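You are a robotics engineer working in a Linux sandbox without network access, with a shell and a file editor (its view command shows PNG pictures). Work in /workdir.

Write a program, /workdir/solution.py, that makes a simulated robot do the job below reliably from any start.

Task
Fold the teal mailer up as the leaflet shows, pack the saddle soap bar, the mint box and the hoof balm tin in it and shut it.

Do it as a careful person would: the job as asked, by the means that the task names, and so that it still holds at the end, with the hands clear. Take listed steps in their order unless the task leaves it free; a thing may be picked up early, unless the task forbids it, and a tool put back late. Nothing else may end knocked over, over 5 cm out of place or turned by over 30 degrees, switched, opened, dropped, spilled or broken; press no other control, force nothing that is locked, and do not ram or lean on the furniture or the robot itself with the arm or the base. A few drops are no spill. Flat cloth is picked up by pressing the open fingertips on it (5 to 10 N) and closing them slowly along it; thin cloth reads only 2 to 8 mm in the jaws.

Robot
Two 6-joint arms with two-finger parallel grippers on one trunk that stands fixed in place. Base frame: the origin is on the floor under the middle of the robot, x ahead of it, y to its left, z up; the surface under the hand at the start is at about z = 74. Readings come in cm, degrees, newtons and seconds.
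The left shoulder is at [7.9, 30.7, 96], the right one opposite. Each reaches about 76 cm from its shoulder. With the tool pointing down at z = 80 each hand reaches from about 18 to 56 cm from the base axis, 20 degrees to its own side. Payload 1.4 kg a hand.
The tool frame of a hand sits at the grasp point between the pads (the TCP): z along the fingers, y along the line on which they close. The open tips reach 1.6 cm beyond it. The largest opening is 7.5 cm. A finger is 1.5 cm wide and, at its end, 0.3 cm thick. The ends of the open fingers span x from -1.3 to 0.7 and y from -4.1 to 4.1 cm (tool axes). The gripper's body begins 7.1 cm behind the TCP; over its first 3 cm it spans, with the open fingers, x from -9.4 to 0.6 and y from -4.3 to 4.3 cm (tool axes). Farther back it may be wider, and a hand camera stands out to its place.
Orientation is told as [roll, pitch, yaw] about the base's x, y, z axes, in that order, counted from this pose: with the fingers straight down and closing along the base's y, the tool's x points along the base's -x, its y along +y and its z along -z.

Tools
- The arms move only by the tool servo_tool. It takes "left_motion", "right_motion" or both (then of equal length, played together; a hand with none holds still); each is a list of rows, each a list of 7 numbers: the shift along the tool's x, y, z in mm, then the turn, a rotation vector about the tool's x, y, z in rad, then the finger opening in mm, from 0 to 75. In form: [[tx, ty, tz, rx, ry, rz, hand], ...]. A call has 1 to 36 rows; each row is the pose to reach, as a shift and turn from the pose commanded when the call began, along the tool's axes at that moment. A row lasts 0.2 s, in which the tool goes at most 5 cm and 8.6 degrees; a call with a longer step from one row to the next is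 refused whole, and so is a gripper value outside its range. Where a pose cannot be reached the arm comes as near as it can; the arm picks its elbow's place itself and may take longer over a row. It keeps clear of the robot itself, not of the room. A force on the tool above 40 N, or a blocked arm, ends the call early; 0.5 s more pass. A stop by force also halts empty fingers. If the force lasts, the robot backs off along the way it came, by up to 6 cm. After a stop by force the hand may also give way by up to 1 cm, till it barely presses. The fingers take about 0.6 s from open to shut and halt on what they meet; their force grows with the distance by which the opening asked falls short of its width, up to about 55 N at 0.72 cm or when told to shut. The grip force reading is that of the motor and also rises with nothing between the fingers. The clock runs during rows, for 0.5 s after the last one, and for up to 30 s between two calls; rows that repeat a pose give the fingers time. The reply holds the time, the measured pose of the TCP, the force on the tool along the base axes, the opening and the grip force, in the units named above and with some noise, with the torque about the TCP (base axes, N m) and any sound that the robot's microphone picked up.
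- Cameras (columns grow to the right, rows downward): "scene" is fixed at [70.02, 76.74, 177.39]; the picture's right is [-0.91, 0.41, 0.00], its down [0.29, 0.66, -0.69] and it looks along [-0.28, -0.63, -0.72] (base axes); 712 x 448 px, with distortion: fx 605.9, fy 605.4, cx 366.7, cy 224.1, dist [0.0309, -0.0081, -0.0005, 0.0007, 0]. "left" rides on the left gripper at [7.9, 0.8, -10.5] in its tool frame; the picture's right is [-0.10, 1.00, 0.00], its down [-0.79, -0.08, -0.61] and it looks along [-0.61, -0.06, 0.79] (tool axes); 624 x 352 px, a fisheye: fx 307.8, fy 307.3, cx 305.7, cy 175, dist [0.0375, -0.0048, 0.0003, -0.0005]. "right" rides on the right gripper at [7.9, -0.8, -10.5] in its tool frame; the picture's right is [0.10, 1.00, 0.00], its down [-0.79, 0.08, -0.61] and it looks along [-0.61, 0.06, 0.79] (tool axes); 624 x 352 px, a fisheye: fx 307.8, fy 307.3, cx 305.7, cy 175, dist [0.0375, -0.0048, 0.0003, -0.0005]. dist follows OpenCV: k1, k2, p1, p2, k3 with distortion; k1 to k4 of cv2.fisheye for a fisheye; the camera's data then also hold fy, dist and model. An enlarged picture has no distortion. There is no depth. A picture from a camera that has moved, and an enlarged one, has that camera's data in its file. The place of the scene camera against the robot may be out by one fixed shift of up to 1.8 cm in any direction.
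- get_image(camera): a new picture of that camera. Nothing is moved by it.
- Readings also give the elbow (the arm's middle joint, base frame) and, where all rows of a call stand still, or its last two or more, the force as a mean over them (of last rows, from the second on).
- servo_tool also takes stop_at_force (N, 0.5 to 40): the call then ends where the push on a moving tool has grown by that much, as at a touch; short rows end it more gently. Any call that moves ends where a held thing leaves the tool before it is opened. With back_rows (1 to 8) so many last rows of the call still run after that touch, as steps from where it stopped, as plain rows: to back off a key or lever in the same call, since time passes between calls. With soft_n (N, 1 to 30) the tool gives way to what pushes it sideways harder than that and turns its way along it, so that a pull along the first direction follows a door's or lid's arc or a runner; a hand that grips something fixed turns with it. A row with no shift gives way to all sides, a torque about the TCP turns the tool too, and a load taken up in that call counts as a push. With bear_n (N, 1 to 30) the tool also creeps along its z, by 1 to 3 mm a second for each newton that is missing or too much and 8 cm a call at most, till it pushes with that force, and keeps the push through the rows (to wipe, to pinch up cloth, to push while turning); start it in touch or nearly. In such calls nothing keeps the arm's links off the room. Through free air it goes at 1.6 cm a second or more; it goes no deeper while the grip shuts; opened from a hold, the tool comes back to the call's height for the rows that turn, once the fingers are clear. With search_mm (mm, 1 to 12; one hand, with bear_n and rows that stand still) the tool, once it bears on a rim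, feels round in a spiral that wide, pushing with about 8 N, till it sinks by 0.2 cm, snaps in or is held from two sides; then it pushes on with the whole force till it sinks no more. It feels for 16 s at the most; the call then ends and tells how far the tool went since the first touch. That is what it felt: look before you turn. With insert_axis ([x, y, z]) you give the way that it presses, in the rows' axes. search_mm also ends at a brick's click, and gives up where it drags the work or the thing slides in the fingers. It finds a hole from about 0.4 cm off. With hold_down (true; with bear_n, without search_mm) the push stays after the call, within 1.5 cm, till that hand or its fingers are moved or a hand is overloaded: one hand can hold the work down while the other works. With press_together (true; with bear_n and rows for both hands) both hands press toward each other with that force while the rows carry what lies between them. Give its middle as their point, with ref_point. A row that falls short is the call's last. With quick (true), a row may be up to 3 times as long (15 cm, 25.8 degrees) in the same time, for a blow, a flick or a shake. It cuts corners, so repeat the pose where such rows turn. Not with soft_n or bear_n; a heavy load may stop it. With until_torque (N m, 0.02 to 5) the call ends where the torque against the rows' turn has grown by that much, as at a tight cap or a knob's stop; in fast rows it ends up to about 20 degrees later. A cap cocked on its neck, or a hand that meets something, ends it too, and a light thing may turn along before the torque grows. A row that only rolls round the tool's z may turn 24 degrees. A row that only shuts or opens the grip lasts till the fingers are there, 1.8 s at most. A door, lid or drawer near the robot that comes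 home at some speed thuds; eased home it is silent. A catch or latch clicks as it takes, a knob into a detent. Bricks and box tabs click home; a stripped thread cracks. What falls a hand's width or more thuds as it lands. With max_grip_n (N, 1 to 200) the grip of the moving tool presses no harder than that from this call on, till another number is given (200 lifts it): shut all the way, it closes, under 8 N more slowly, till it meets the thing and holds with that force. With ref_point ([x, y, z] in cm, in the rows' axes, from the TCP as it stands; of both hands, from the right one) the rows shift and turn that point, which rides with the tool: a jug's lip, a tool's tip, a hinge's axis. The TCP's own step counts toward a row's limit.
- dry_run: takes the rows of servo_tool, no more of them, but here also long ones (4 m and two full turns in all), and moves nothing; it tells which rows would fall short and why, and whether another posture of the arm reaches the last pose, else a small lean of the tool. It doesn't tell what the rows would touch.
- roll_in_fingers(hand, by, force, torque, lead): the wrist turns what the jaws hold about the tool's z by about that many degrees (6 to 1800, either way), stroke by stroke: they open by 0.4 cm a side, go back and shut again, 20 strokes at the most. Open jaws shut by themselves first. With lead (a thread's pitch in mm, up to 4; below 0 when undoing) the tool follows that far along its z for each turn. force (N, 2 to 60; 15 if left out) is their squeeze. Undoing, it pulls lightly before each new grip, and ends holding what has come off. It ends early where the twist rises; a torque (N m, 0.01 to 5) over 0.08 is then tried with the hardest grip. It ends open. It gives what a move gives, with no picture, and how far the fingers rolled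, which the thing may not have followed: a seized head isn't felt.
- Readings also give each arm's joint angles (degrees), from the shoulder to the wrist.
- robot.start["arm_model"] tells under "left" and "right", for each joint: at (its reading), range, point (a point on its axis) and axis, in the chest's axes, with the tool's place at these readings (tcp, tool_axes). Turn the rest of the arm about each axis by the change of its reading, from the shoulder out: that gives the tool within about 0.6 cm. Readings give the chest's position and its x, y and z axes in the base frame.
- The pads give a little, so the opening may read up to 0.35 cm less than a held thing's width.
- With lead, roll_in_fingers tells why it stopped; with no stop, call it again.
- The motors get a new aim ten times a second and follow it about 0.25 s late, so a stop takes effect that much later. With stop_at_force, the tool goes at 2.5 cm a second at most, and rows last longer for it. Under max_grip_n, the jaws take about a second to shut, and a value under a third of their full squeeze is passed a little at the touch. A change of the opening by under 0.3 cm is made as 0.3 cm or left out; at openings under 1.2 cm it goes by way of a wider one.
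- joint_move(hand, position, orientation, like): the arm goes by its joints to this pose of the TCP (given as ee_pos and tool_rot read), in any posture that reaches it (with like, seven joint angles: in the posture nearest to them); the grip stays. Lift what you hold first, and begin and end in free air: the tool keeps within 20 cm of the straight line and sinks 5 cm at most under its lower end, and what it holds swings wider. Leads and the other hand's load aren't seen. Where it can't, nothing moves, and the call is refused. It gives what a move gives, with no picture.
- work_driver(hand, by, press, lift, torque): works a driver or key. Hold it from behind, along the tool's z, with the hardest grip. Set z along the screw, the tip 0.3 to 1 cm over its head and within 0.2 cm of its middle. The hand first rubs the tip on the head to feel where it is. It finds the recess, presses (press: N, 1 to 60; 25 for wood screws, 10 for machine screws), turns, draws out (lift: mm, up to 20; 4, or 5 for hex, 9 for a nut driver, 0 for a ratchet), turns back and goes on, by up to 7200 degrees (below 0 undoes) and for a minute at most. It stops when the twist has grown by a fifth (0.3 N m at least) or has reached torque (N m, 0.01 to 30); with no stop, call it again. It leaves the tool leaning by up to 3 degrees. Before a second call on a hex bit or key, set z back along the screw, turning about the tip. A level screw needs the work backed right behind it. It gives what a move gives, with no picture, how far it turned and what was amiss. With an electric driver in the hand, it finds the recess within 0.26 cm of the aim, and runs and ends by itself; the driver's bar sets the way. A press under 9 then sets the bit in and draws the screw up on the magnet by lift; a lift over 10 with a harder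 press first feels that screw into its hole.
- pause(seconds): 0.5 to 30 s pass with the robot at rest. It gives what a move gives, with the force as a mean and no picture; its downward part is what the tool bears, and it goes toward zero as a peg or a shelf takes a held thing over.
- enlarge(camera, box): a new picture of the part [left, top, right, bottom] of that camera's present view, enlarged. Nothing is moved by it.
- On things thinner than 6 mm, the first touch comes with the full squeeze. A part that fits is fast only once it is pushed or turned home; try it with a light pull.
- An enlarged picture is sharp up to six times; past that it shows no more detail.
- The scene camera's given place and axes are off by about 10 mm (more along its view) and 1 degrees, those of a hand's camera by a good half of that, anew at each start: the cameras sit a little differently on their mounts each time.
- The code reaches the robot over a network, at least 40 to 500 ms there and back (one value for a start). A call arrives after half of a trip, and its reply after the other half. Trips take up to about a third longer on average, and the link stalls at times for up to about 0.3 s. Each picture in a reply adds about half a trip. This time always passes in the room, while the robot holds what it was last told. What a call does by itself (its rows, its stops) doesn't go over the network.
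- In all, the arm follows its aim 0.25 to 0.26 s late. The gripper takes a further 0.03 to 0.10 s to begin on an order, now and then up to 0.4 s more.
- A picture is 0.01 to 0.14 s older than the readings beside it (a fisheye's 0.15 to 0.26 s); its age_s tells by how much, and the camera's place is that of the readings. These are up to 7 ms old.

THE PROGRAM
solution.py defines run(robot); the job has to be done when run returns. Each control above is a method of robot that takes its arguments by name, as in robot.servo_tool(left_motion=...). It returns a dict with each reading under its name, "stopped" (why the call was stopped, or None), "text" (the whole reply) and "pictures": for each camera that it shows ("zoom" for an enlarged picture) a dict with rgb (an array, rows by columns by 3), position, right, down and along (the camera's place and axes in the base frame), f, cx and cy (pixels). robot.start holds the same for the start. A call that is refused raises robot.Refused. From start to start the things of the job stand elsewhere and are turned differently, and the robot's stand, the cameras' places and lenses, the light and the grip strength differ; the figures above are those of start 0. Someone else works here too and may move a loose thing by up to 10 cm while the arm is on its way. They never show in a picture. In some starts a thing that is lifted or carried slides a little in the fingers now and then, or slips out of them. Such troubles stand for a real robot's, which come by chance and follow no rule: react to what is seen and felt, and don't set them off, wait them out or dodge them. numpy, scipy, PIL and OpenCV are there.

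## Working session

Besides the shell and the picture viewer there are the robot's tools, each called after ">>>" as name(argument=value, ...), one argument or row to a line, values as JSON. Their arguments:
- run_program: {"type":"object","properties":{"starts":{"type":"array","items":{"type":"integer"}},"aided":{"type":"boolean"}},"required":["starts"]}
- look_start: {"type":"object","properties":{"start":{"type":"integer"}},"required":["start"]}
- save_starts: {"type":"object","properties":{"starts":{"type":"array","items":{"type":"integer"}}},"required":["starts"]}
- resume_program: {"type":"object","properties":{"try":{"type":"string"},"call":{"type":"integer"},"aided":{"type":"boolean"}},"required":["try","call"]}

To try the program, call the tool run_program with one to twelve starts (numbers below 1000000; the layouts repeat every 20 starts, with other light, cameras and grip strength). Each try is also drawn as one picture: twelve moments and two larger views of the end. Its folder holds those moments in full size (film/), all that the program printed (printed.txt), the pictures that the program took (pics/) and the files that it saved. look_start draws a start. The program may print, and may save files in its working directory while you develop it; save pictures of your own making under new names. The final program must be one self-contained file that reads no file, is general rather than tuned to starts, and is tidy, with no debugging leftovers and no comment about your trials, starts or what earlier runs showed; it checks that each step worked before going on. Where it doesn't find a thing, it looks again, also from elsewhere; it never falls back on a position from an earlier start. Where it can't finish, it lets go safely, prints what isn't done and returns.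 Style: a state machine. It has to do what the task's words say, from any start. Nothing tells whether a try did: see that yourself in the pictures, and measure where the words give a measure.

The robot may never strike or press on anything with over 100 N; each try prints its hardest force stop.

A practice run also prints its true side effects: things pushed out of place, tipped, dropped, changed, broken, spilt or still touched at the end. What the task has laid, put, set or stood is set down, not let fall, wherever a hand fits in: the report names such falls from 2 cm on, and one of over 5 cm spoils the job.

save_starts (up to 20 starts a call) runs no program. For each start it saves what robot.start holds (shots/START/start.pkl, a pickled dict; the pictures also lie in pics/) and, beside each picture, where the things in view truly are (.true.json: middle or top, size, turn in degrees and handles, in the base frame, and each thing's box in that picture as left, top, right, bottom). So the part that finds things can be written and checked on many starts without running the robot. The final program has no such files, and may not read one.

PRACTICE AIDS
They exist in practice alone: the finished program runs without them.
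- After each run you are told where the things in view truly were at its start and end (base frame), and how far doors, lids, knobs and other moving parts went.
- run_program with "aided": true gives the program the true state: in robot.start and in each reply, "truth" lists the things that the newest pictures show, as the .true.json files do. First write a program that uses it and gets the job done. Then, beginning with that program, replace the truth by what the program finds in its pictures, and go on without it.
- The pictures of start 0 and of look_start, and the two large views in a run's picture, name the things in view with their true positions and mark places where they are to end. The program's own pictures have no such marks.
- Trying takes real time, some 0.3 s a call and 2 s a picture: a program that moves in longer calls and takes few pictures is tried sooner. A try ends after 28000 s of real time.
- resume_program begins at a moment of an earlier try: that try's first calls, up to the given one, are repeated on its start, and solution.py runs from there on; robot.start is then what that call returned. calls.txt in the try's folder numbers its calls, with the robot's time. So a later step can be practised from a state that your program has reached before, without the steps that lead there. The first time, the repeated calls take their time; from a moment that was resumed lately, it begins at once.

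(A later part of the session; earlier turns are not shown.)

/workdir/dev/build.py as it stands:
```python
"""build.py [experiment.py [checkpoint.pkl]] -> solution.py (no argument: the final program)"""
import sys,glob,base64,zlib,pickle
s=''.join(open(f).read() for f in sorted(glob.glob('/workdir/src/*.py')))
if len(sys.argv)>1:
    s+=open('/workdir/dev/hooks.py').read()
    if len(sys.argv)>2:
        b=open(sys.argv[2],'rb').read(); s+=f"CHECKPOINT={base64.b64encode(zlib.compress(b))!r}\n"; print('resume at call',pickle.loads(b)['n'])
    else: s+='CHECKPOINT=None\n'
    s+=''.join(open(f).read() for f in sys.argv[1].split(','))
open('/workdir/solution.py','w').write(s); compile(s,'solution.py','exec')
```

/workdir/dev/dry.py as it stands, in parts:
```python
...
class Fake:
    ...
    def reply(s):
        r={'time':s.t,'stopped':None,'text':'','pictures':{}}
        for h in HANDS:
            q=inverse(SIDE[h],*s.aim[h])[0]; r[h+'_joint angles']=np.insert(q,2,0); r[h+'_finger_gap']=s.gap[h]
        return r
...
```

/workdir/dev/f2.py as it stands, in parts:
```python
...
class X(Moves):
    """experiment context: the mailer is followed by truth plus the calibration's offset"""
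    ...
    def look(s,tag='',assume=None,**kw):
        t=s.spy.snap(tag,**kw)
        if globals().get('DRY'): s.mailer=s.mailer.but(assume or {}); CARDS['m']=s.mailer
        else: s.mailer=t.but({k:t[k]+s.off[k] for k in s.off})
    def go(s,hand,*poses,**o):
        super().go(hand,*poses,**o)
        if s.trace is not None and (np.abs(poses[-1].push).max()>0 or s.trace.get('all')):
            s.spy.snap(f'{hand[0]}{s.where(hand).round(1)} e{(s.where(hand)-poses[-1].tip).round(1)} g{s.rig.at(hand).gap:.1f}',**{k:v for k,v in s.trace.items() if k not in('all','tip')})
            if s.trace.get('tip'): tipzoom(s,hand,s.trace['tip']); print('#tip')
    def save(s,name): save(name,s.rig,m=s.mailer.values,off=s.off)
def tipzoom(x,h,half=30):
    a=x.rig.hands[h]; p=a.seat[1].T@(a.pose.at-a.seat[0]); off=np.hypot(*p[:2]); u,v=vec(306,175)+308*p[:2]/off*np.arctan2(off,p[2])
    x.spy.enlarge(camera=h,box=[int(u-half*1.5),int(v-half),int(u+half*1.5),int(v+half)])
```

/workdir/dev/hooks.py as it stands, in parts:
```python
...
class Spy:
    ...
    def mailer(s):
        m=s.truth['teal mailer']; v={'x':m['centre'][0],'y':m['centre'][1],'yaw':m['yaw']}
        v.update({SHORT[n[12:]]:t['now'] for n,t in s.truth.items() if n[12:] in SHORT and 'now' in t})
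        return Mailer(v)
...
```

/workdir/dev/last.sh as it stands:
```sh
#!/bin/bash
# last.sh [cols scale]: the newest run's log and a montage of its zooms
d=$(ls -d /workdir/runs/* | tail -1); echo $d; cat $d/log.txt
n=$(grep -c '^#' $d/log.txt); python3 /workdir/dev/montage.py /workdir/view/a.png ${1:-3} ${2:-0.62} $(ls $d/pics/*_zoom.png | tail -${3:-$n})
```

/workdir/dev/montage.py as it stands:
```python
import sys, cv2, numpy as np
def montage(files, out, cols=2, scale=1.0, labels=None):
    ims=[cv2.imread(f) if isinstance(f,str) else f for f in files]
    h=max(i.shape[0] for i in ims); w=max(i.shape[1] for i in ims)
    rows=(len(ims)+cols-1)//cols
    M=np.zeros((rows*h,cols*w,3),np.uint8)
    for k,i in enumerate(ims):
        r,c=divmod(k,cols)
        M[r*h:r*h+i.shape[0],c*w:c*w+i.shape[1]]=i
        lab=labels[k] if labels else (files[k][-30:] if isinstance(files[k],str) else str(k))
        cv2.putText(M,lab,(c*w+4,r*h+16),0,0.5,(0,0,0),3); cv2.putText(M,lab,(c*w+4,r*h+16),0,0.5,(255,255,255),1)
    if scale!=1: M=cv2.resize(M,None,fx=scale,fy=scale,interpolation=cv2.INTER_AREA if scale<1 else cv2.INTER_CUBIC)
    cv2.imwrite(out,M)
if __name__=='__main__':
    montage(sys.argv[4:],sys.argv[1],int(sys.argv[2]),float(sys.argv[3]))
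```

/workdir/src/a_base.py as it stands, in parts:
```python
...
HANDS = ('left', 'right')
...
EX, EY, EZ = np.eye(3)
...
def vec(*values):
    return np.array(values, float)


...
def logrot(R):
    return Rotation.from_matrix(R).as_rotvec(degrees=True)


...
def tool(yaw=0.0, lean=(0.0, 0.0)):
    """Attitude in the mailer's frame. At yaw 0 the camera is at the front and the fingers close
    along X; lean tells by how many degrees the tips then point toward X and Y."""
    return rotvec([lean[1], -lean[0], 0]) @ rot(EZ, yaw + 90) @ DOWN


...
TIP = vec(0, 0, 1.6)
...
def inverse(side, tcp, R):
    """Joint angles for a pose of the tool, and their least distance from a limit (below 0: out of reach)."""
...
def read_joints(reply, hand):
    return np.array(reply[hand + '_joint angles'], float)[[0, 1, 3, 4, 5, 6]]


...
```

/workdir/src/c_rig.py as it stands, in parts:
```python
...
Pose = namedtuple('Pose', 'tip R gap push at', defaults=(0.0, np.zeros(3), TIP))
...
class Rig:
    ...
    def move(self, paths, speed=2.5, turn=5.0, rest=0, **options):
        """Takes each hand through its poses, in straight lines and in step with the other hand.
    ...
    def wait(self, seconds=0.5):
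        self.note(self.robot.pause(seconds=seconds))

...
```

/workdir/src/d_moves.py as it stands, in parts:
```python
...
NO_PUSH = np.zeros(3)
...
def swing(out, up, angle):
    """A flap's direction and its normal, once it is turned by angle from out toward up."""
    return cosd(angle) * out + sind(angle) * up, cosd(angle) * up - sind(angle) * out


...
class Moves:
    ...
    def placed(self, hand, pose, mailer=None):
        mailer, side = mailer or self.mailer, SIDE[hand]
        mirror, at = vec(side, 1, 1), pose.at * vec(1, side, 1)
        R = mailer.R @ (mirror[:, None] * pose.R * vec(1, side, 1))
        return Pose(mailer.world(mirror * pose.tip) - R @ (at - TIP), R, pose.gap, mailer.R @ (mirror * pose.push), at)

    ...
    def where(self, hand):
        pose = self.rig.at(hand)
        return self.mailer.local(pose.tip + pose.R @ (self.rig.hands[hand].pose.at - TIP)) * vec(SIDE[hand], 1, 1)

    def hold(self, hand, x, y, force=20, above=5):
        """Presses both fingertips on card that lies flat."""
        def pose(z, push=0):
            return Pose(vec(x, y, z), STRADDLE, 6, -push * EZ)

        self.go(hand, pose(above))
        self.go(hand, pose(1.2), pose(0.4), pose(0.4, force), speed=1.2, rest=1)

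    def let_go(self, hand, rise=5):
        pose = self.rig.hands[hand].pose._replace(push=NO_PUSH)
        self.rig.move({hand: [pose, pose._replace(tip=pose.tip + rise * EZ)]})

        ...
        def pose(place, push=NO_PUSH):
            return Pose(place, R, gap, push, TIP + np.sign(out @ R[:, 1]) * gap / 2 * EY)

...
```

View /workdir/view/a.png

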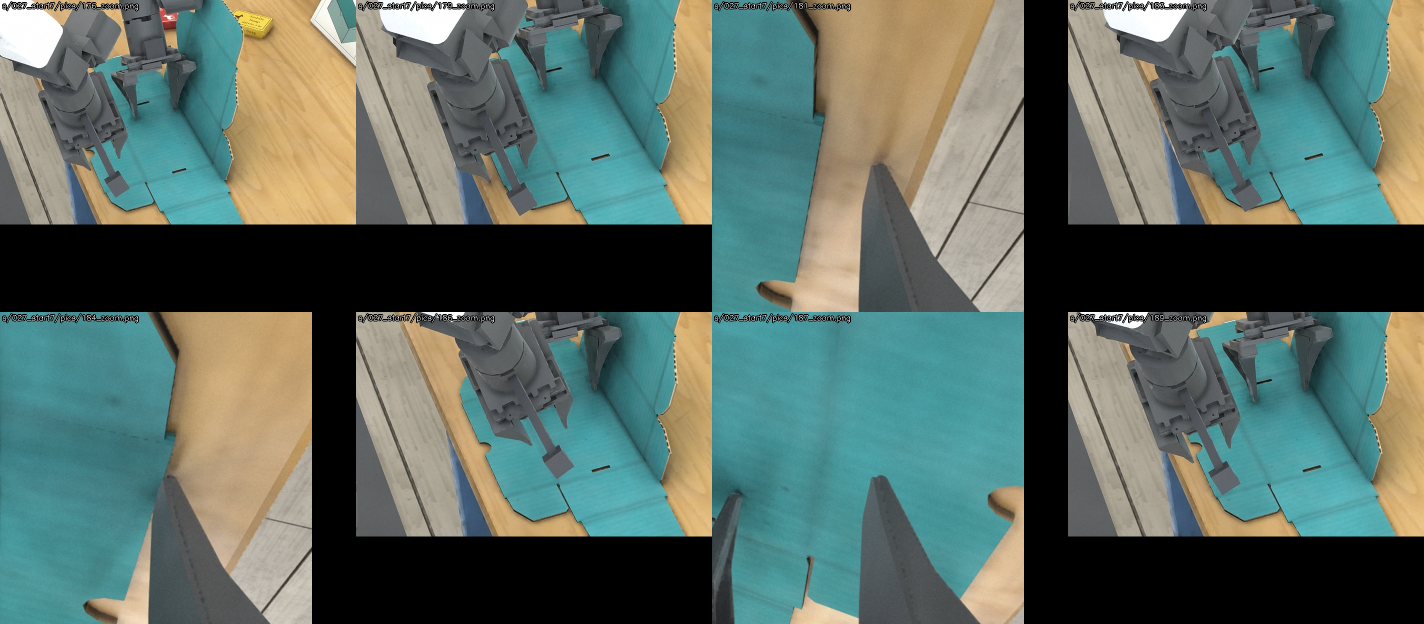

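```bash
cd /workdir; cat > dev/g7.py <<'E'
@logged
def run(robot):
    x=X(robot); x.go('right',Pose(vec(9,-11,6),tool(90,(-27,12)),4)); x.let_go('left',2); x.hold('left',7,0,24,above=2.5); x.look(assume={'front':0}); x.save('held')
    for R,gap,N in ((tool(90,(-27,12)),4,6),(tool(90,(-10,7)),5,6),(tool(90,(0,5)),0,8)):
        at=TIP+(gap/2 if gap else -.3)*EY; hinge=vec(6,-5.15,0); L=6.24; out=-EY; pose=lambda p,f=NO_PUSH:Pose(p,R,gap,f,at); edge=hinge+L*out; land=edge+.7*out
        def st(t):
            tipzoom(x,'right',22); m=x.spy.mailer(); p=x.rig.at('right'); print('#',t,x.where('right'),'dR',(logrot(p.R@x.rig.hands['right'].pose.R.T)@x.mailer.R).round(1),'front' ,m['front'],'teal mailer front wall' in x.spy.new,'F',x.rig.reply.get('right_contact_force'))
        x.go('right',pose(land+3*EZ)); x.go('right',pose(land+EZ),pose(land+.2*EZ),pose(land+.2*EZ,-3*EZ),speed=.6,rest=2); fl=x.where('right')[2]*EZ; print('floor',fl)
        x.go('right',pose(edge+fl,-2*out-3*EZ),pose(edge+fl,-(N+2)*out-3*EZ),speed=.3,rest=2); st('push')
        x.go('right',pose(edge+fl,-N*out),rest=2); st('0')
        for a in (2,5,10):
            al,no=swing(out,EZ,a); x.go('right',pose(hinge+fl+L*al,-N*al+a/20*no),speed=.15,rest=1); st(a)
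        x.go('right',pose(land+2*EZ)); x.look('')
E
sed -i "s/s.n+=1; return s.reply()\nplay0/XX/" dev/dry.py; python3 dev/build.py dev/f2.py,dev/g7.py runs/026_start7/ck_held.pkl; python3 dev/dry.py
```

```text
resume at call 130
time 50
okrun:766 hands 2.2@3/4 finger/finger
run:766 hands 1.8@2/10 finger/finger
run:767 hands 1.8@2/8 finger/finger; aims 1.7@5/8 body/body
run:768 hands 1.8@0/4 finger/finger; aims 1.7@1/4 finger/body
run:770 hands 1.8@0/3 finger/finger; aims 1.5@0/3 finger/body
run:770 hands 1.8@2/4 finger/finger; aims 2.0@0/4 finger/body
run:770 hands 1.6@3/5 finger/finger; aims 2.2@0/5 finger/body
run:771 hands 1.6@0/3 finger/finger; aims 2.4@0/3 finger/body
run:766 hands 2.3@0/3 finger/body; aims 2.5@0/3 finger/body
run:767 aims 0.4@6/9 body/body
run:768 aims 0.2@1/4 body/body
run:770 aims 0.5@1/3 finger/body
run:770 aims 0.5@0/4 finger/body
run:770 aims 0.7@3/5 body/body
run:771 aims 0.7@0/4 finger/body
```

```bash
cd /workdir; sed -i 's/hinge=vec(6,-5.15,0)/hinge=vec(8,-5.15,0)/; s/(tool(90,(0,5)),0,8)/(tool(90,(-8,3)),0,8)/' dev/g7.py;  python3 dev/build.py dev/f2.py,dev/g7.py runs/026_start7/ck_held.pkl; python3 dev/dry.py
```

```text
resume at call 130
time 50
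ok
```

>>> resume_program(
  try="026_start7",
  call=130,
  aided=true,
)

```text
start 7: the program ran to its end; ended at 328 s after 47 calls; force stops 0; side effects: prize box is still touched; picture: runs/028_start7/film.png
truly, at the start (base frame, cm): teal mailer middle [38.3, -1.0, 74.1], turned -90.0 degrees; saddle soap bar middle [64.7, 21.2, 74.9], turned -48.0 degrees; teal mailer inside top [38.7, -1.0, 74.3], turned -90.0 degrees; mint box middle [52.5, 30.1, 74.8], turned 78.0 degrees; hoof balm tin middle [36.5, -51.7, 74.9], turned 162.0 degrees; teal mailer right front ear middle [30.0, -12.2, 74.1], turned to -0.0 degrees (shut 90.0, open 0.0); teal mailer right outer wall middle [38.2, -13.5, 74.1], turned to -0.0 degrees (shut 90.0, open 0.0); teal mailer right wall top middle [38.2, -17.0, 74.1], turned to -0.0 degrees (shut 90.0, open 0.0); teal mailer left front ear middle [30.2, 10.3, 74.1], turned to -0.0 degrees (shut 90.0, open 0.0); teal mailer front wall middle [30.0, -1.0, 74.1], turned to 0.0 degrees (shut 90.0, open 0.0); teal mailer right inner wall middle [38.2, -20.4, 74.1], turned to -0.0 degrees (shut 90.0, open 0.0); teal mailer left outer wall middle [38.3, 11.5, 74.1], turned to -0.0 degrees (shut 90.0, open 0.0); teal mailer left wall top middle [38.3, 15.0, 74.1], turned to -0.0 degrees (shut 90.0, open 0.0); teal mailer left inner wall middle [38.4, 18.4, 74.1], turned to -0.0 degrees (shut 90.0, open 0.0); teal mailer right back ear middle [46.4, -12.3, 74.1], turned to 0.0 degrees (shut 90.0, open 0.0); teal mailer left back ear middle [46.5, 10.2, 74.1], turned to 0.0 degrees (shut 90.0, open 0.0)
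truly, at the end (base frame, cm): teal mailer middle [41.9, -0.8, 74.1], turned -83.0 degrees; saddle soap bar middle [64.7, 21.2, 74.9], turned -48.0 degrees; teal mailer inside top [42.3, -0.8, 74.3], turned -83.0 degrees; mint box middle [52.5, 30.1, 74.8], turned 78.0 degrees; hoof balm tin middle [36.5, -51.7, 74.9], turned 162.0 degrees; teal mailer left outer wall middle [40.3, 11.6, 74.2], turned to 0.0 degrees (shut 90.0, open 0.0); teal mailer left back ear middle [46.3, 11.1, 77.1], turned to -1.5 degrees (shut 90.0, open 0.0); teal mailer right front ear middle [35.2, -13.1, 74.2], turned to 0.1 degrees (shut 90.0, open 0.0); teal mailer left wall top middle [39.8, 15.0, 74.2], turned to -0.1 degrees (shut 90.0, open 0.0); teal mailer left front ear middle [32.3, 9.3, 74.2], turned to 1.0 degrees (shut 90.0, open 0.0); teal mailer front wall middle [33.7, -1.9, 74.2], turned to 0.0 degrees (shut 90.0, open 0.0); teal mailer back wall middle [47.7, -0.1, 77.2], turned to 76.4 degrees (shut 90.0, open 0.0); teal mailer left inner wall middle [39.4, 18.4, 74.2], turned to 0.2 degrees (shut 90.0, open 0.0); teal mailer left lid wing middle [48.2, 10.6, 85.1], turned to -0.0 degrees (shut 90.0, open 0.0); teal mailer lid middle [49.6, 0.2, 85.1], turned to 0.8 degrees (shut 90.0, open 0.0); teal mailer right outer wall middle [43.5, -13.2, 74.2], turned to 0.0 degrees (shut 90.0, open 0.0)
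truly, parts that move: teal mailer right front ear turns from 90 (shut) to 0 (open) degrees: -0 at the start, -0 to 0.2 on the way, 0.1 at the end; teal mailer right outer wall turns from 90 (shut) to 0 (open) degrees: -0 at the start, -0 to 0.2 on the way, 0 at the end; teal mailer right wall top turns from 90 (shut) to 0 (open) degrees: -0 at the start, -0.1 to -0 on the way, -0 at the end; teal mailer left front ear turns from 90 (shut) to 0 (open) degrees: -0 at the start, -0 to 1 on the way, 1 at the end; teal mailer front wall turns from 90 (shut) to 0 (open) degrees: 0 at the start, 0 to 4.8 on the way, 0 at the end; teal mailer right inner wall turns from 90 (shut) to 0 (open) degrees: -0 at the start, -0 to -0 on the way, -0 at the end; teal mailer left outer wall turns from 90 (shut) to 0 (open) degrees: -0 at the start, -0 to -0 on the way, 0 at the end; teal mailer left wall top turns from 90 (shut) to 0 (open) degrees: -0 at the start, -0.1 to -0 on the way, -0.1 at the end
```

```bash
cd /workdir; dev/last.sh 6 0.4 18
```

```text
/workdir/runs/028_start7
#135 t278  M(40.2,-0.9,-91) tilt0 front=1 back=76 lid=1 tuck~-1 lfe=1 lbe=-2 rbe~-2 rw~15 ? tuck
saved held call 135
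floor [0.   0.   0.28]
# push [  8.17 -10.52   0.37] dR [ 1.  -0.1 -0.4] front 0.2 True F [-8.2, -3.4, 3.5]
# 0 [  8.18 -10.53   0.41] dR [ 1.  -0.1 -0.4] front 0.2 True F [-6.2, -2.1, 2.5]
# 2 [  8.22 -10.58   0.61] dR [ 0.9 -0.1 -0.4] front 2.8 True F [-4.0, -0.6, -3.9]
# 5 [  8.2  -10.49   0.88] dR [ 1.2 -0.1 -0.3] front 4.8 True F [-4.8, -0.4, -3.3]
# 10 [ 6.73 -7.28  3.26] dR [ 8.3  2.6 -0.7] front 0.6 True F [-0.6, 0.2, -2.6]
#149 t294  M(40.5,-0.9,-89) tilt0 back=76 lid~1 tuck~-1 lfe=1 lbe=-2 rbe~-2 rw~15 ? lid,tuck
floor [0.   0.   0.14]
# push [  8.14 -10.54   0.19] dR [ 1.5 -0.3  0.1] front 0.4 True F [-6.4, -1.4, 1.0]
# 0 [  8.1  -10.38   0.2 ] dR [ 1.9 -0.3  0.3] front 0.5 True F [-5.2, -1.8, 0.1]
# 2 [  8.06 -10.37   0.35] dR [ 1.8 -0.2  0.3] front 0.5 True F [-5.1, -0.6, -2.7]
# 5 [ 6.79 -7.12  1.87] dR [ 8.4  2.2 -0. ] front 0.1 True F [0.6, 0.5, -2.2]
# 10 [ 6.67 -6.98  2.24] dR [ 8.8  2.5 -0. ] front 0.1 True F [-0.8, -0.2, -2.3]
#163 t311  M(41.0,-0.9,-87) tilt0 back=76 lid~1 tuck~-1 lfe=1 lbe=-2 rbe~-2 rw~15 ? lid,tuck
floor [0.   0.   0.11]
# push [ 7.5  -9.57  0.28] dR [3.5 1.  0.4] front 0.0 True F [-7.4, -2.6, 1.5]
# 0 [ 7.45 -9.49  0.32] dR [3.6 1.1 0.6] front 0.0 True F [-6.8, -1.7, 1.4]
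# 2 [ 6.01 -5.97  2.36] dR [10.9  3.9 -0. ] front 0.0 True F [0.1, 0.4, -1.6]
# 5 [ 6.02 -5.82  2.51] dR [11.3  3.8  0.1] front 0.0 True F [-0.4, 0.3, -2.3]
# 10 [ 6.   -5.79  2.85] dR [11.3  3.8  0.1] front 0.0 True F [-0.1, -1.2, -2.5]
#177 t328  M(41.9,-0.8,-83) tilt0 back=76 lid=1 tuck~-1 lfe=1 lbe=-2 rbe~-2 rw~15 ? tuck
```

View /workdir/view/a.png

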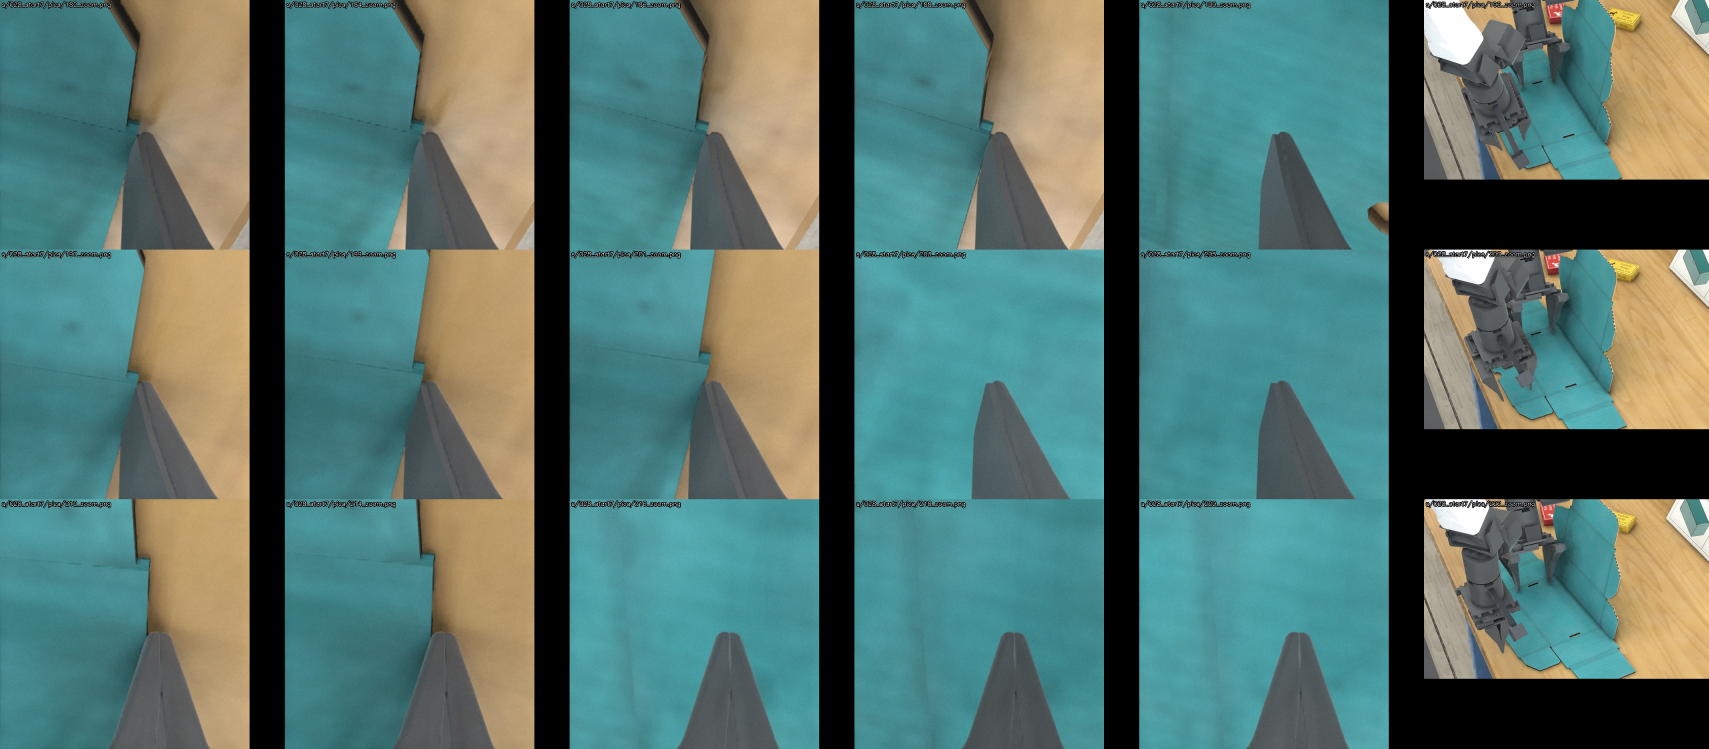

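```bash
cd /workdir
cat > dev/g8.py <<'E'
@logged
def run(robot):
    x=X(robot); x.let_go('left',2); x.hold('left',4.5,.5,24,above=2.5); x.look(assume={'front':0}); x.save('held')
    for R,gap,N,mode in ((tool(90,(-27,12)),4,6,0),(tool(90,(-27,12)),4,3,0),(tool(90,(-27,25)),2.5,5,0),(tool(90,(-45,12)),4,5,0),(tool(90,(-27,12)),4,6,1)):
        at=TIP+gap/2*EY; hinge=vec(6.5,-5.15,0); L=6.24; out=-EY; pose=lambda p,f=NO_PUSH:Pose(p,R,gap,f,at); edge=hinge+L*out; land=edge+.6*out
        def st(t):
            tipzoom(x,'right',12); m=x.spy.mailer(); print('#',t,f'{x.spy.time:.1f}',x.where('right')[1:],'front',m['front'],'teal mailer front wall' in x.spy.new)
        def arc(a): al,no=swing(out,EZ,a); return pose(hinge+fl+L*al,-N*al+min(a/20,1)*no)
        x.go('right',pose(land+3*EZ)); x.go('right',pose(land+EZ),pose(land+.3*EZ),pose(land+.3*EZ,-3*EZ),speed=.6,rest=2); fl=x.where('right')[2]*EZ; print('floor',fl)
        x.go('right',pose(edge+fl,-2*out-2*EZ),pose(edge+fl,-(N+1)*out-2*EZ),speed=.3,rest=1); st('push')
        if mode==0:
            x.go('right',arc(0),arc(5),speed=1); st('5')
            for i in range(2): x.rig.wait(1); st('w')
            x.go('right',arc(9),speed=1); st('9')
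            x.rig.wait(1); st('w')
        else:
            x.go('right',*map(arc,(0,8,18,30,42)),speed=3); st('42')
        x.go('right',x.rig and pose(x.where('right')),pose(land+2*EZ)); x.look('')
E
python3 dev/build.py dev/f2.py,dev/g8.py runs/028_start7/ck_held.pkl; python3 dev/dry.py
```

```text
resume at call 135
time 65
ok
```

>>> resume_program(
  try="028_start7",
  call=135,
  aided=true,
)

```text
start 7: the program ran to its end; ended at 370 s after 76 calls; force stops 0; side effects: prize box is still touched; picture: runs/029_start7/film.png
truly, at the start (base frame, cm): teal mailer middle [38.3, -1.0, 74.1], turned -90.0 degrees; saddle soap bar middle [64.7, 21.2, 74.9], turned -48.0 degrees; teal mailer inside top [38.7, -1.0, 74.3], turned -90.0 degrees; mint box middle [52.5, 30.1, 74.8], turned 78.0 degrees; hoof balm tin middle [36.5, -51.7, 74.9], turned 162.0 degrees; teal mailer right front ear middle [30.0, -12.2, 74.1], turned to -0.0 degrees (shut 90.0, open 0.0); teal mailer right outer wall middle [38.2, -13.5, 74.1], turned to -0.0 degrees (shut 90.0, open 0.0); teal mailer right wall top middle [38.2, -17.0, 74.1], turned to -0.0 degrees (shut 90.0, open 0.0); teal mailer left front ear middle [30.2, 10.3, 74.1], turned to -0.0 degrees (shut 90.0, open 0.0); teal mailer front wall middle [30.0, -1.0, 74.1], turned to 0.0 degrees (shut 90.0, open 0.0); teal mailer right inner wall middle [38.2, -20.4, 74.1], turned to -0.0 degrees (shut 90.0, open 0.0); teal mailer left outer wall middle [38.3, 11.5, 74.1], turned to -0.0 degrees (shut 90.0, open 0.0); teal mailer left wall top middle [38.3, 15.0, 74.1], turned to -0.0 degrees (shut 90.0, open 0.0); teal mailer left inner wall middle [38.4, 18.4, 74.1], turned to -0.0 degrees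 (shut 90.0, open 0.0); teal mailer right back ear middle [46.4, -12.3, 74.1], turned to 0.0 degrees (shut 90.0, open 0.0); teal mailer left back ear middle [46.5, 10.2, 74.1], turned to 0.0 degrees (shut 90.0, open 0.0)
truly, at the end (base frame, cm): teal mailer middle [40.5, -0.8, 74.1], turned -90.0 degrees; saddle soap bar middle [64.7, 21.2, 74.9], turned -48.0 degrees; teal mailer inside top [40.9, -0.8, 74.3], turned -90.0 degrees; mint box middle [52.5, 30.1, 74.8], turned 78.0 degrees; hoof balm tin middle [36.5, -51.7, 74.9], turned 162.0 degrees; teal mailer right front ear middle [32.4, -12.2, 74.2], turned to 0.1 degrees (shut 90.0, open 0.0); teal mailer left outer wall middle [40.4, 11.7, 74.2], turned to 0.0 degrees (shut 90.0, open 0.0); teal mailer back wall middle [46.4, -0.8, 77.2], turned to 75.9 degrees (shut 90.0, open 0.0); teal mailer left back ear middle [46.4, 10.4, 77.1], turned to -1.5 degrees (shut 90.0, open 0.0); teal mailer front wall middle [32.2, -0.9, 74.2], turned to 0.5 degrees (shut 90.0, open 0.0); teal mailer left front ear middle [32.3, 10.4, 74.2], turned to 0.9 degrees (shut 90.0, open 0.0); teal mailer left wall top middle [40.4, 15.1, 74.2], turned to -0.1 degrees (shut 90.0, open 0.0); teal mailer right outer wall middle [40.6, -13.3, 74.2], turned to 0.1 degrees (shut 90.0, open 0.0); teal mailer left lid wing middle [48.3, 9.7, 85.1], turned to -0.0 degrees (shut 90.0, open 0.0); teal mailer lid middle [48.3, -0.8, 85.1], turned to 0.7 degrees (shut 90.0, open 0.0); teal mailer right wall top middle [40.6, -16.8, 74.2], turned to -0.1 degrees (shut 90.0, open 0.0)
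truly, parts that move: teal mailer right front ear turns from 90 (shut) to 0 (open) degrees: -0 at the start, -0 to 0.2 on the way, 0.1 at the end; teal mailer right outer wall turns from 90 (shut) to 0 (open) degrees: -0 at the start, -0 to 0.2 on the way, 0.1 at the end; teal mailer right wall top turns from 90 (shut) to 0 (open) degrees: -0 at the start, -0.1 to -0 on the way, -0.1 at the end; teal mailer left front ear turns from 90 (shut) to 0 (open) degrees: -0 at the start, -0 to 1 on the way, 0.9 at the end; teal mailer front wall turns from 90 (shut) to 0 (open) degrees: 0 at the start, 0 to 3.6 on the way, 0.5 at the end; teal mailer right inner wall turns from 90 (shut) to 0 (open) degrees: -0 at the start, -0 to -0 on the way, -0 at the end; teal mailer left outer wall turns from 90 (shut) to 0 (open) degrees: -0 at the start, -0 to -0 on the way, 0 at the end; teal mailer left wall top turns from 90 (shut) to 0 (open) degrees: -0 at the start, -0.1 to -0 on the way, -0.1 at the end
```

```bash
cd /workdir; d=$(ls -d runs/* | tail -1); cut -c1-70 $d/log.txt; python3 dev/montage.py view/a.png 7 0.33 $(ls $d/pics/*_zoom.png | tail -31)
```

```text
#139 t286  M(40.2,-0.9,-91) tilt0 front=1 back=76 lid=1 tuck~-1 lfe=1 
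saved held call 139
floor [0.   0.   0.33]
# push 292.3 [-10.85   0.41] front 0.0 True
# 5 293.8 [-10.87   0.7 ] front 3.3 True
# w 296.0 [-10.86   0.78] front 3.5 True
# w 298.1 [-10.89   0.76] front 3.6 True
# 9 299.5 [-9.08  2.06] front 0.6 True
# w 301.6 [-7.41  3.16] front 0.6 True
#155 t304  M(40.4,-0.9,-90) tilt0 back=76 lid=1 tuck~-1 lfe=1 lbe=-2 r
floor [0.  0.  0.3]
# push 309.7 [-11.99   0.31] front 0.6 True
# 5 311.4 [-10.17   1.35] front 0.6 True
# w 313.5 [-9.56  1.8 ] front 0.6 True
# w 315.7 [-9.51  1.84] front 0.6 True
# 9 317.0 [-9.4  2.1] front 0.6 True
# w 319.2 [-9.3   2.14] front 0.6 True
#171 t321  M(40.4,-0.9,-90) tilt0 back=76 lid=1 tuck~-1 lfe=1 lbe=-2 r
floor [0.   0.   0.37]
# push 327.6 [-12.03   0.41] front 0.6 True
# 5 329.2 [-8.8   2.44] front 0.6 True
# w 331.3 [-8.65  2.64] front 0.6 True
# w 333.5 [-8.65  2.64] front 0.6 True
# 9 334.8 [-8.3  3.4] front 0.6 True
# w 337.0 [-8.3   3.41] front 0.6 True
#187 t339  M(40.4,-0.9,-90) tilt0 back=76 lid=1 tuck~-1 lfe=1 lbe=-2 r
floor [0.   0.   0.38]
# push 346.3 [-10.84   0.48] front 0.3 True
# 5 347.8 [-10.86   0.77] front 3.6 True
# w 350.0 [-10.87   0.86] front 3.6 True
# w 352.1 [-10.87   0.86] front 3.6 True
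# 9 353.5 [-10.68   1.27] front 0.5 True
# w 355.7 [-7.84  3.15] front 0.5 True
#203 t358  M(40.5,-0.8,-90) tilt0 back=76 lid=1 tuck~-1 lfe=1 lbe=-2 r
floor [0.   0.   0.33]
# push 364.9 [-10.98   0.39] front 0.0 True
# 42 367.1 [-6.7   5.37] front 0.5 True
#211 t369  M(40.5,-0.8,-90) tilt0 back=76 lid=1 tuck~-1 lfe=1 lbe=-2 r
```

```bash
cd /workdir; d=runs/029_start7; f=($(ls $d/pics/*_zoom.png | tail -31)); python3 dev/montage.py view/a.png 4 0.6 ${f[0]} ${f[1]} ${f[3]} ${f[7]} ${f[21]} ${f[22]} ${f[24]} ${f[25]}; cat runs/021_start7/log.txt | cut -c1-150 | head -12
```

```text
#44 t0  M(38.3,-1.0,-90) tilt0 
down [14.   17.21  0.08]
push [13.26 17.05  0.03]
[12.47 17.11  3.1 ]
#49 t0 40 M(38.3,-1.0,-90) tilt0 rw=34
#52 t0 rest M(38.3,-1.0,-90) tilt0 rw=14
saved wing call 52
#55 t0 90 M(38.3,-1.0,-90) tilt0 rw=44
#57 t0 rest M(38.3,-1.0,-90) tilt0 rw=20
 616, in run
    try: body(robot)
         ~~~~^^^^^^^
```

View /workdir/view/a.png

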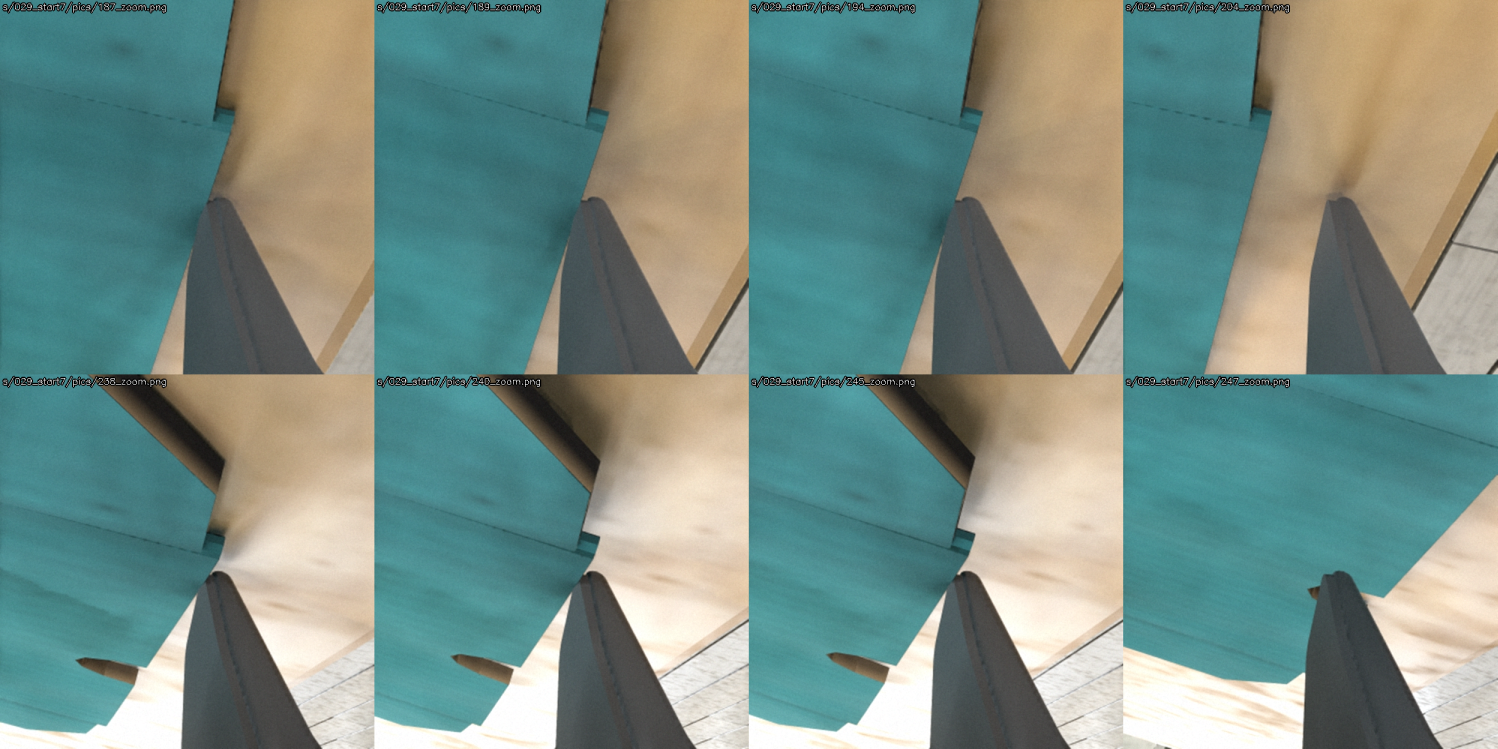

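```bash
cd /workdir; cut -c1-110 runs/023_start7/log.txt | head -12; cat > dev/g9.py <<'E'
@logged
def run(robot):
    x=X(robot); x.look(assume={'front':0}); lp=x.rig.hands['left'].pose
    for name,hinge,out,L,R,gap,N,angles in (('front',vec(5,-5.15,0),-EY,6.24,tool(90,(-42,12)),4,11,(5,8,11,15,22)),('front',vec(5,-5.15,0),-EY,6.24,tool(90,(-42,24)),2.5,9,(5,8,11,15,22)),('right inner',vec(15.96,2.8,0),EX,6.25,tool(0,(-12,20)),4,6,(5,10,20,35,55))):
        at=TIP+np.sign(out@R[:,1])*gap/2*EY; pose=lambda p,f=NO_PUSH:Pose(p,R,gap,f,at); edge=hinge+L*out; land=edge+.6*out
        def st(t):
            tipzoom(x,'right',12); m=x.spy.mailer(); print('#',t,f'{x.spy.time:.1f}',x.where('right'),[m[k] for k in (('front',) if name=='front' else ('right outer','right top','right inner'))],x.rig.reply.get('right_contact_force'))
        def arc(a): al,no=swing(out,EZ,a); return pose(hinge+fl+L*al,-N*al+min(a/20,1)*no*.7)
        x.go('right',pose(land+5*EZ)); x.go('right',pose(land+EZ),pose(land+.3*EZ),pose(land+.3*EZ,-2*EZ),speed=.6,rest=2); fl=x.where('right')[2]*EZ; print('floor',fl)
        x.rig.move({'left':[lp._replace(push=lp.push+x.mailer.R@out*N*.5)]})
        x.go('right',pose(edge+fl,-2*out-2*EZ),pose(edge+fl,-(N+1)*out-2*EZ),speed=.3,rest=3); st('push')
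        x.go('right',arc(0))
        for a in angles:
            x.go('right',arc(a),speed=.5,rest=2); st(a)
            if a>10 and x.spy.mailer()[name]<1.5 and not globals().get('DRY'): break
        x.go('right',arc(a)._replace(push=NO_PUSH),pose(land+5*EZ)); x.rig.move({'left':[lp]}); x.look('')
    x.save('side')
E
python3 dev/build.py dev/f2.py,dev/g9.py runs/029_start7/ck_held.pkl; python3 dev/dry.py
```

```text
[14.05 13.2   0.05]
[ 7.52 13.55  0.05]
#59 t122 under M(38.3,-1.0,-90) tilt0 back=4 rw=18 ? 
[ 7.39 13.07  1.12]
#61 t125 lift 20 M(38.3,-1.0,-90) tilt0 back=11 rw=18 ? 
[ 7.63 11.64  4.57]
#63 t128 lift 45 M(38.2,-1.0,-90) tilt0 back=39 lid=1 rw=18 ? 
[7.55 8.7  7.01]
#65 t132 lift 70 M(38.2,-1.0,-90) tilt0 back=69 lid=1 rw=16 ? 
[7.9  5.51 7.78]
#67 t135 lift 97 M(37.7,-1.1,-94) tilt0 back=87 lid=-4 tuck=-1 rw=16 ? 
#69 t140 rest M(37.4,-1.1,-96) tilt0 back=41 tuck~-1 rw=16 ? tuck
resume at call 139
time 61
ok
```

>>> resume_program(
  try="029_start7",
  call=139,
  aided=true,
)

```text
start 7: the program ran to its end; ended at 352 s after 50 calls; force stops 0; side effects: prize box is still touched; picture: runs/030_start7/film.png
truly, at the start (base frame, cm): teal mailer middle [38.3, -1.0, 74.1], turned -90.0 degrees; saddle soap bar middle [64.7, 21.2, 74.9], turned -48.0 degrees; teal mailer inside top [38.7, -1.0, 74.3], turned -90.0 degrees; mint box middle [52.5, 30.1, 74.8], turned 78.0 degrees; hoof balm tin middle [36.5, -51.7, 74.9], turned 162.0 degrees; teal mailer right front ear middle [30.0, -12.2, 74.1], turned to -0.0 degrees (shut 90.0, open 0.0); teal mailer right outer wall middle [38.2, -13.5, 74.1], turned to -0.0 degrees (shut 90.0, open 0.0); teal mailer right wall top middle [38.2, -17.0, 74.1], turned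 to -0.0 degrees (shut 90.0, open 0.0); teal mailer left front ear middle [30.2, 10.3, 74.1], turned to -0.0 degrees (shut 90.0, open 0.0); teal mailer front wall middle [30.0, -1.0, 74.1], turned to 0.0 degrees (shut 90.0, open 0.0); teal mailer right inner wall middle [38.2, -20.4, 74.1], turned to -0.0 degrees (shut 90.0, open 0.0); teal mailer left outer wall middle [38.3, 11.5, 74.1], turned to -0.0 degrees (shut 90.0, open 0.0); teal mailer left wall top middle [38.3, 15.0, 74.1], turned to -0.0 degrees (shut 90.0, open 0.0); teal mailer left inner wall middle [38.4, 18.4, 74.1], turned to -0.0 degrees (shut 90.0, open 0.0); teal mailer right back ear middle [46.4, -12.3, 74.1], turned to 0.0 degrees (shut 90.0, open 0.0); teal mailer left back ear middle [46.5, 10.2, 74.1], turned to 0.0 degrees (shut 90.0, open 0.0)
truly, at the end (base frame, cm): teal mailer middle [40.6, -0.8, 74.1], turned -89.0 degrees; saddle soap bar middle [64.7, 21.2, 74.9], turned -48.0 degrees; teal mailer inside top [41.0, -0.8, 74.3], turned -89.0 degrees; mint box middle [52.5, 30.1, 74.8], turned 78.0 degrees; hoof balm tin middle [36.5, -51.7, 74.9], turned 162.0 degrees; teal mailer right inner wall middle [41.0, -20.1, 74.9], turned to 11.3 degrees (shut 90.0, open 0.0); teal mailer left outer wall middle [40.4, 11.7, 74.2], turned to 0.0 degrees (shut 90.0, open 0.0); teal mailer left back ear middle [46.4, 10.5, 77.1], turned to -1.5 degrees (shut 90.0, open 0.0); teal mailer back wall middle [46.5, -0.7, 77.2], turned to 75.9 degrees (shut 90.0, open 0.0); teal mailer right wall top middle [40.9, -16.8, 74.2], turned to 2.1 degrees (shut 90.0, open 0.0); teal mailer left front ear middle [32.3, 10.3, 74.2], turned to 1.0 degrees (shut 90.0, open 0.0); teal mailer front wall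 middle [32.3, -1.0, 74.2], turned to 0.9 degrees (shut 90.0, open 0.0); teal mailer left wall top middle [40.3, 15.2, 74.2], turned to -0.1 degrees (shut 90.0, open 0.0); teal mailer right outer wall middle [40.8, -13.3, 74.2], turned to 0.2 degrees (shut 90.0, open 0.0); teal mailer right back ear middle [46.8, -12.0, 77.1], turned to -1.5 degrees (shut 90.0, open 0.0); teal mailer right lid wing middle [48.0, -11.1, 85.2], turned to 15.3 degrees (shut 90.0, open 0.0)
truly, parts that move: teal mailer right front ear turns from 90 (shut) to 0 (open) degrees: -0 at the start, -0 to 0.1 on the way, 0.1 at the end; teal mailer right outer wall turns from 90 (shut) to 0 (open) degrees: -0 at the start, -0 to 2.1 on the way, 0.2 at the end; teal mailer right wall top turns from 90 (shut) to 0 (open) degrees: -0 at the start, -0.1 to 16.5 on the way, 2.1 at the end; teal mailer left front ear turns from 90 (shut) to 0 (open) degrees: -0 at the start, -0 to 1 on the way, 1 at the end; teal mailer front wall turns from 90 (shut) to 0 (open) degrees: 0 at the start, 0 to 1 on the way, 0.9 at the end; teal mailer right inner wall turns from 90 (shut) to 0 (open) degrees: -0 at the start, -0 to 31.5 on the way, 11.3 at the end; teal mailer left outer wall turns from 90 (shut) to 0 (open) degrees: -0 at the start, -0 to 0.1 on the way, 0 at the end; teal mailer left wall top turns from 90 (shut) to 0 (open) degrees: -0 at the start, -0.1 to -0 on the way, -0.1 at the end
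```

```bash
cd /workdir; d=$(ls -d runs/* | tail -1); cut -c1-130 $d/log.txt
```

```text
#140 t286  M(40.2,-0.9,-91) tilt0 front=1 back=76 lid=1 tuck~-1 lfe=1 lbe=-2 rbe~-2 rw~15 ? tuck
floor [0.   0.   0.47]
# push 295.4 [  5.25 -10.47   0.59] [0.0] [-13.0, -3.0, 4.7]
# 5 298.4 [ 3.73 -3.35  5.45] [1.0] [1.2, 0.6, -0.6]
# 8 300.1 [ 3.83 -3.2   5.51] [1.0] [0.0, 2.4, -2.9]
# 11 301.9 [ 3.93 -3.18  5.79] [1.0] [1.6, 0.6, -2.8]
#155 t306  M(40.6,-0.8,-89) tilt0 front=1 back=76 lid=1 tuck~-1 lfe=1 lbe=-2 rbe~-2 rw~15 ? tuck
floor [0.   0.   0.43]
# push 314.7 [ 4.61 -5.74  3.81] [1.0] [-0.8, -0.2, 1.3]
# 5 317.6 [ 4.26 -5.26  4.99] [1.0] [1.5, 0.6, -3.5]
# 8 319.4 [ 4.38 -5.4   5.28] [1.0] [-0.4, 0.7, -3.5]
# 11 321.2 [ 4.47 -5.52  5.43] [1.0] [0.1, 1.3, -3.6]
#170 t325  M(40.6,-0.8,-89) tilt0 front=1 back=76 lid=1 tuck~-1 lfe=1 lbe=-2 rbe~-2 rw~15 ? tuck
floor [0.   0.   0.13]
# push 336.3 [22.66  2.44  0.11] [0.1, -0.1, 0.0] [-3.0, -8.2, 9.6]
# 5 339.2 [22.27  2.43  0.36] [1.4, -0.1, 0.0] [-0.2, -6.5, -2.7]
# 10 341.1 [22.27  2.4   0.81] [2.1, 1.5, 1.2] [0.0, -6.2, -2.8]
# 20 343.3 [22.04  2.4   1.98] [2.1, 6.5, 6.4] [-1.6, -6.7, -1.9]
# 35 345.7 [21.54  2.37  3.25] [1.0, 14.0, 13.8] [-1.0, -7.2, -1.2]
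# 55 348.3 [20.3   2.29  4.75] [-0.0, 16.5, 31.5] [0.1, -5.4, 1.9]
#189 t352  M(40.6,-0.8,-89) tilt0 front=1 back=76 lid~1 tuck~-1 lfe=1 lbe=-2 rbe=-2 rw=15 rt=2 ri=11 ? lid,tuck
saved side call 189
```

```bash
cd /workdir
cat > dev/g10.py <<'E'
@logged
def run(robot):
    x=X(robot); D=[]
    for tip,R in [((17,0,12),tool(0,(0,10))),((16,10,9),tool(0,(-40,0))),((13,13,9),tool(0,(-70,0))),((13,8,13),tool(0,(-85,0))),((13,12,9),tool(0,(-60,0))),((14,3,9),tool(0,(-45,25))),((14,3,7),tool(0,(-10,45))),((14,8,9),tool(0,(0,65))),((14,4,12),tool(0,(0,30))),((15,0,9),tool(90,(-30,0))),((14,0,14),tool(90,(-65,0))),((16,-5,9),tool(90,(-40,20))),((16,-5,9),tool(90,(0,8))),((18,-5,9),tool(0,(25,15))),((20,15,9),tool(0,(0,30))),((20,-5,12),tool(0,(0,0)))]:
        x.rig.move({h:[x.placed(h,Pose(vec(*tip),R,4))] for h in HANDS},speed=3,turn=6,rest=7)
        for h,a in x.rig.hands.items(): D.append(dict(h=h,aim=inverse(a.side,*a.aim)[0],lead=a.lead,q=read_joints(x.rig.reply,h),e=x.where(h)-tip))
    pickle.dump(D,open('droop.pkl','wb'))
E
python3 dev/build.py dev/f2.py,dev/g10.py runs/017_start7/ck_cal.pkl; python3 dev/dry.py
```

```text
resume at call 41
time 56
okrun:763 reach 3.0@2/10 l [-1. 57. 81. 45.  5. -3.]
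```

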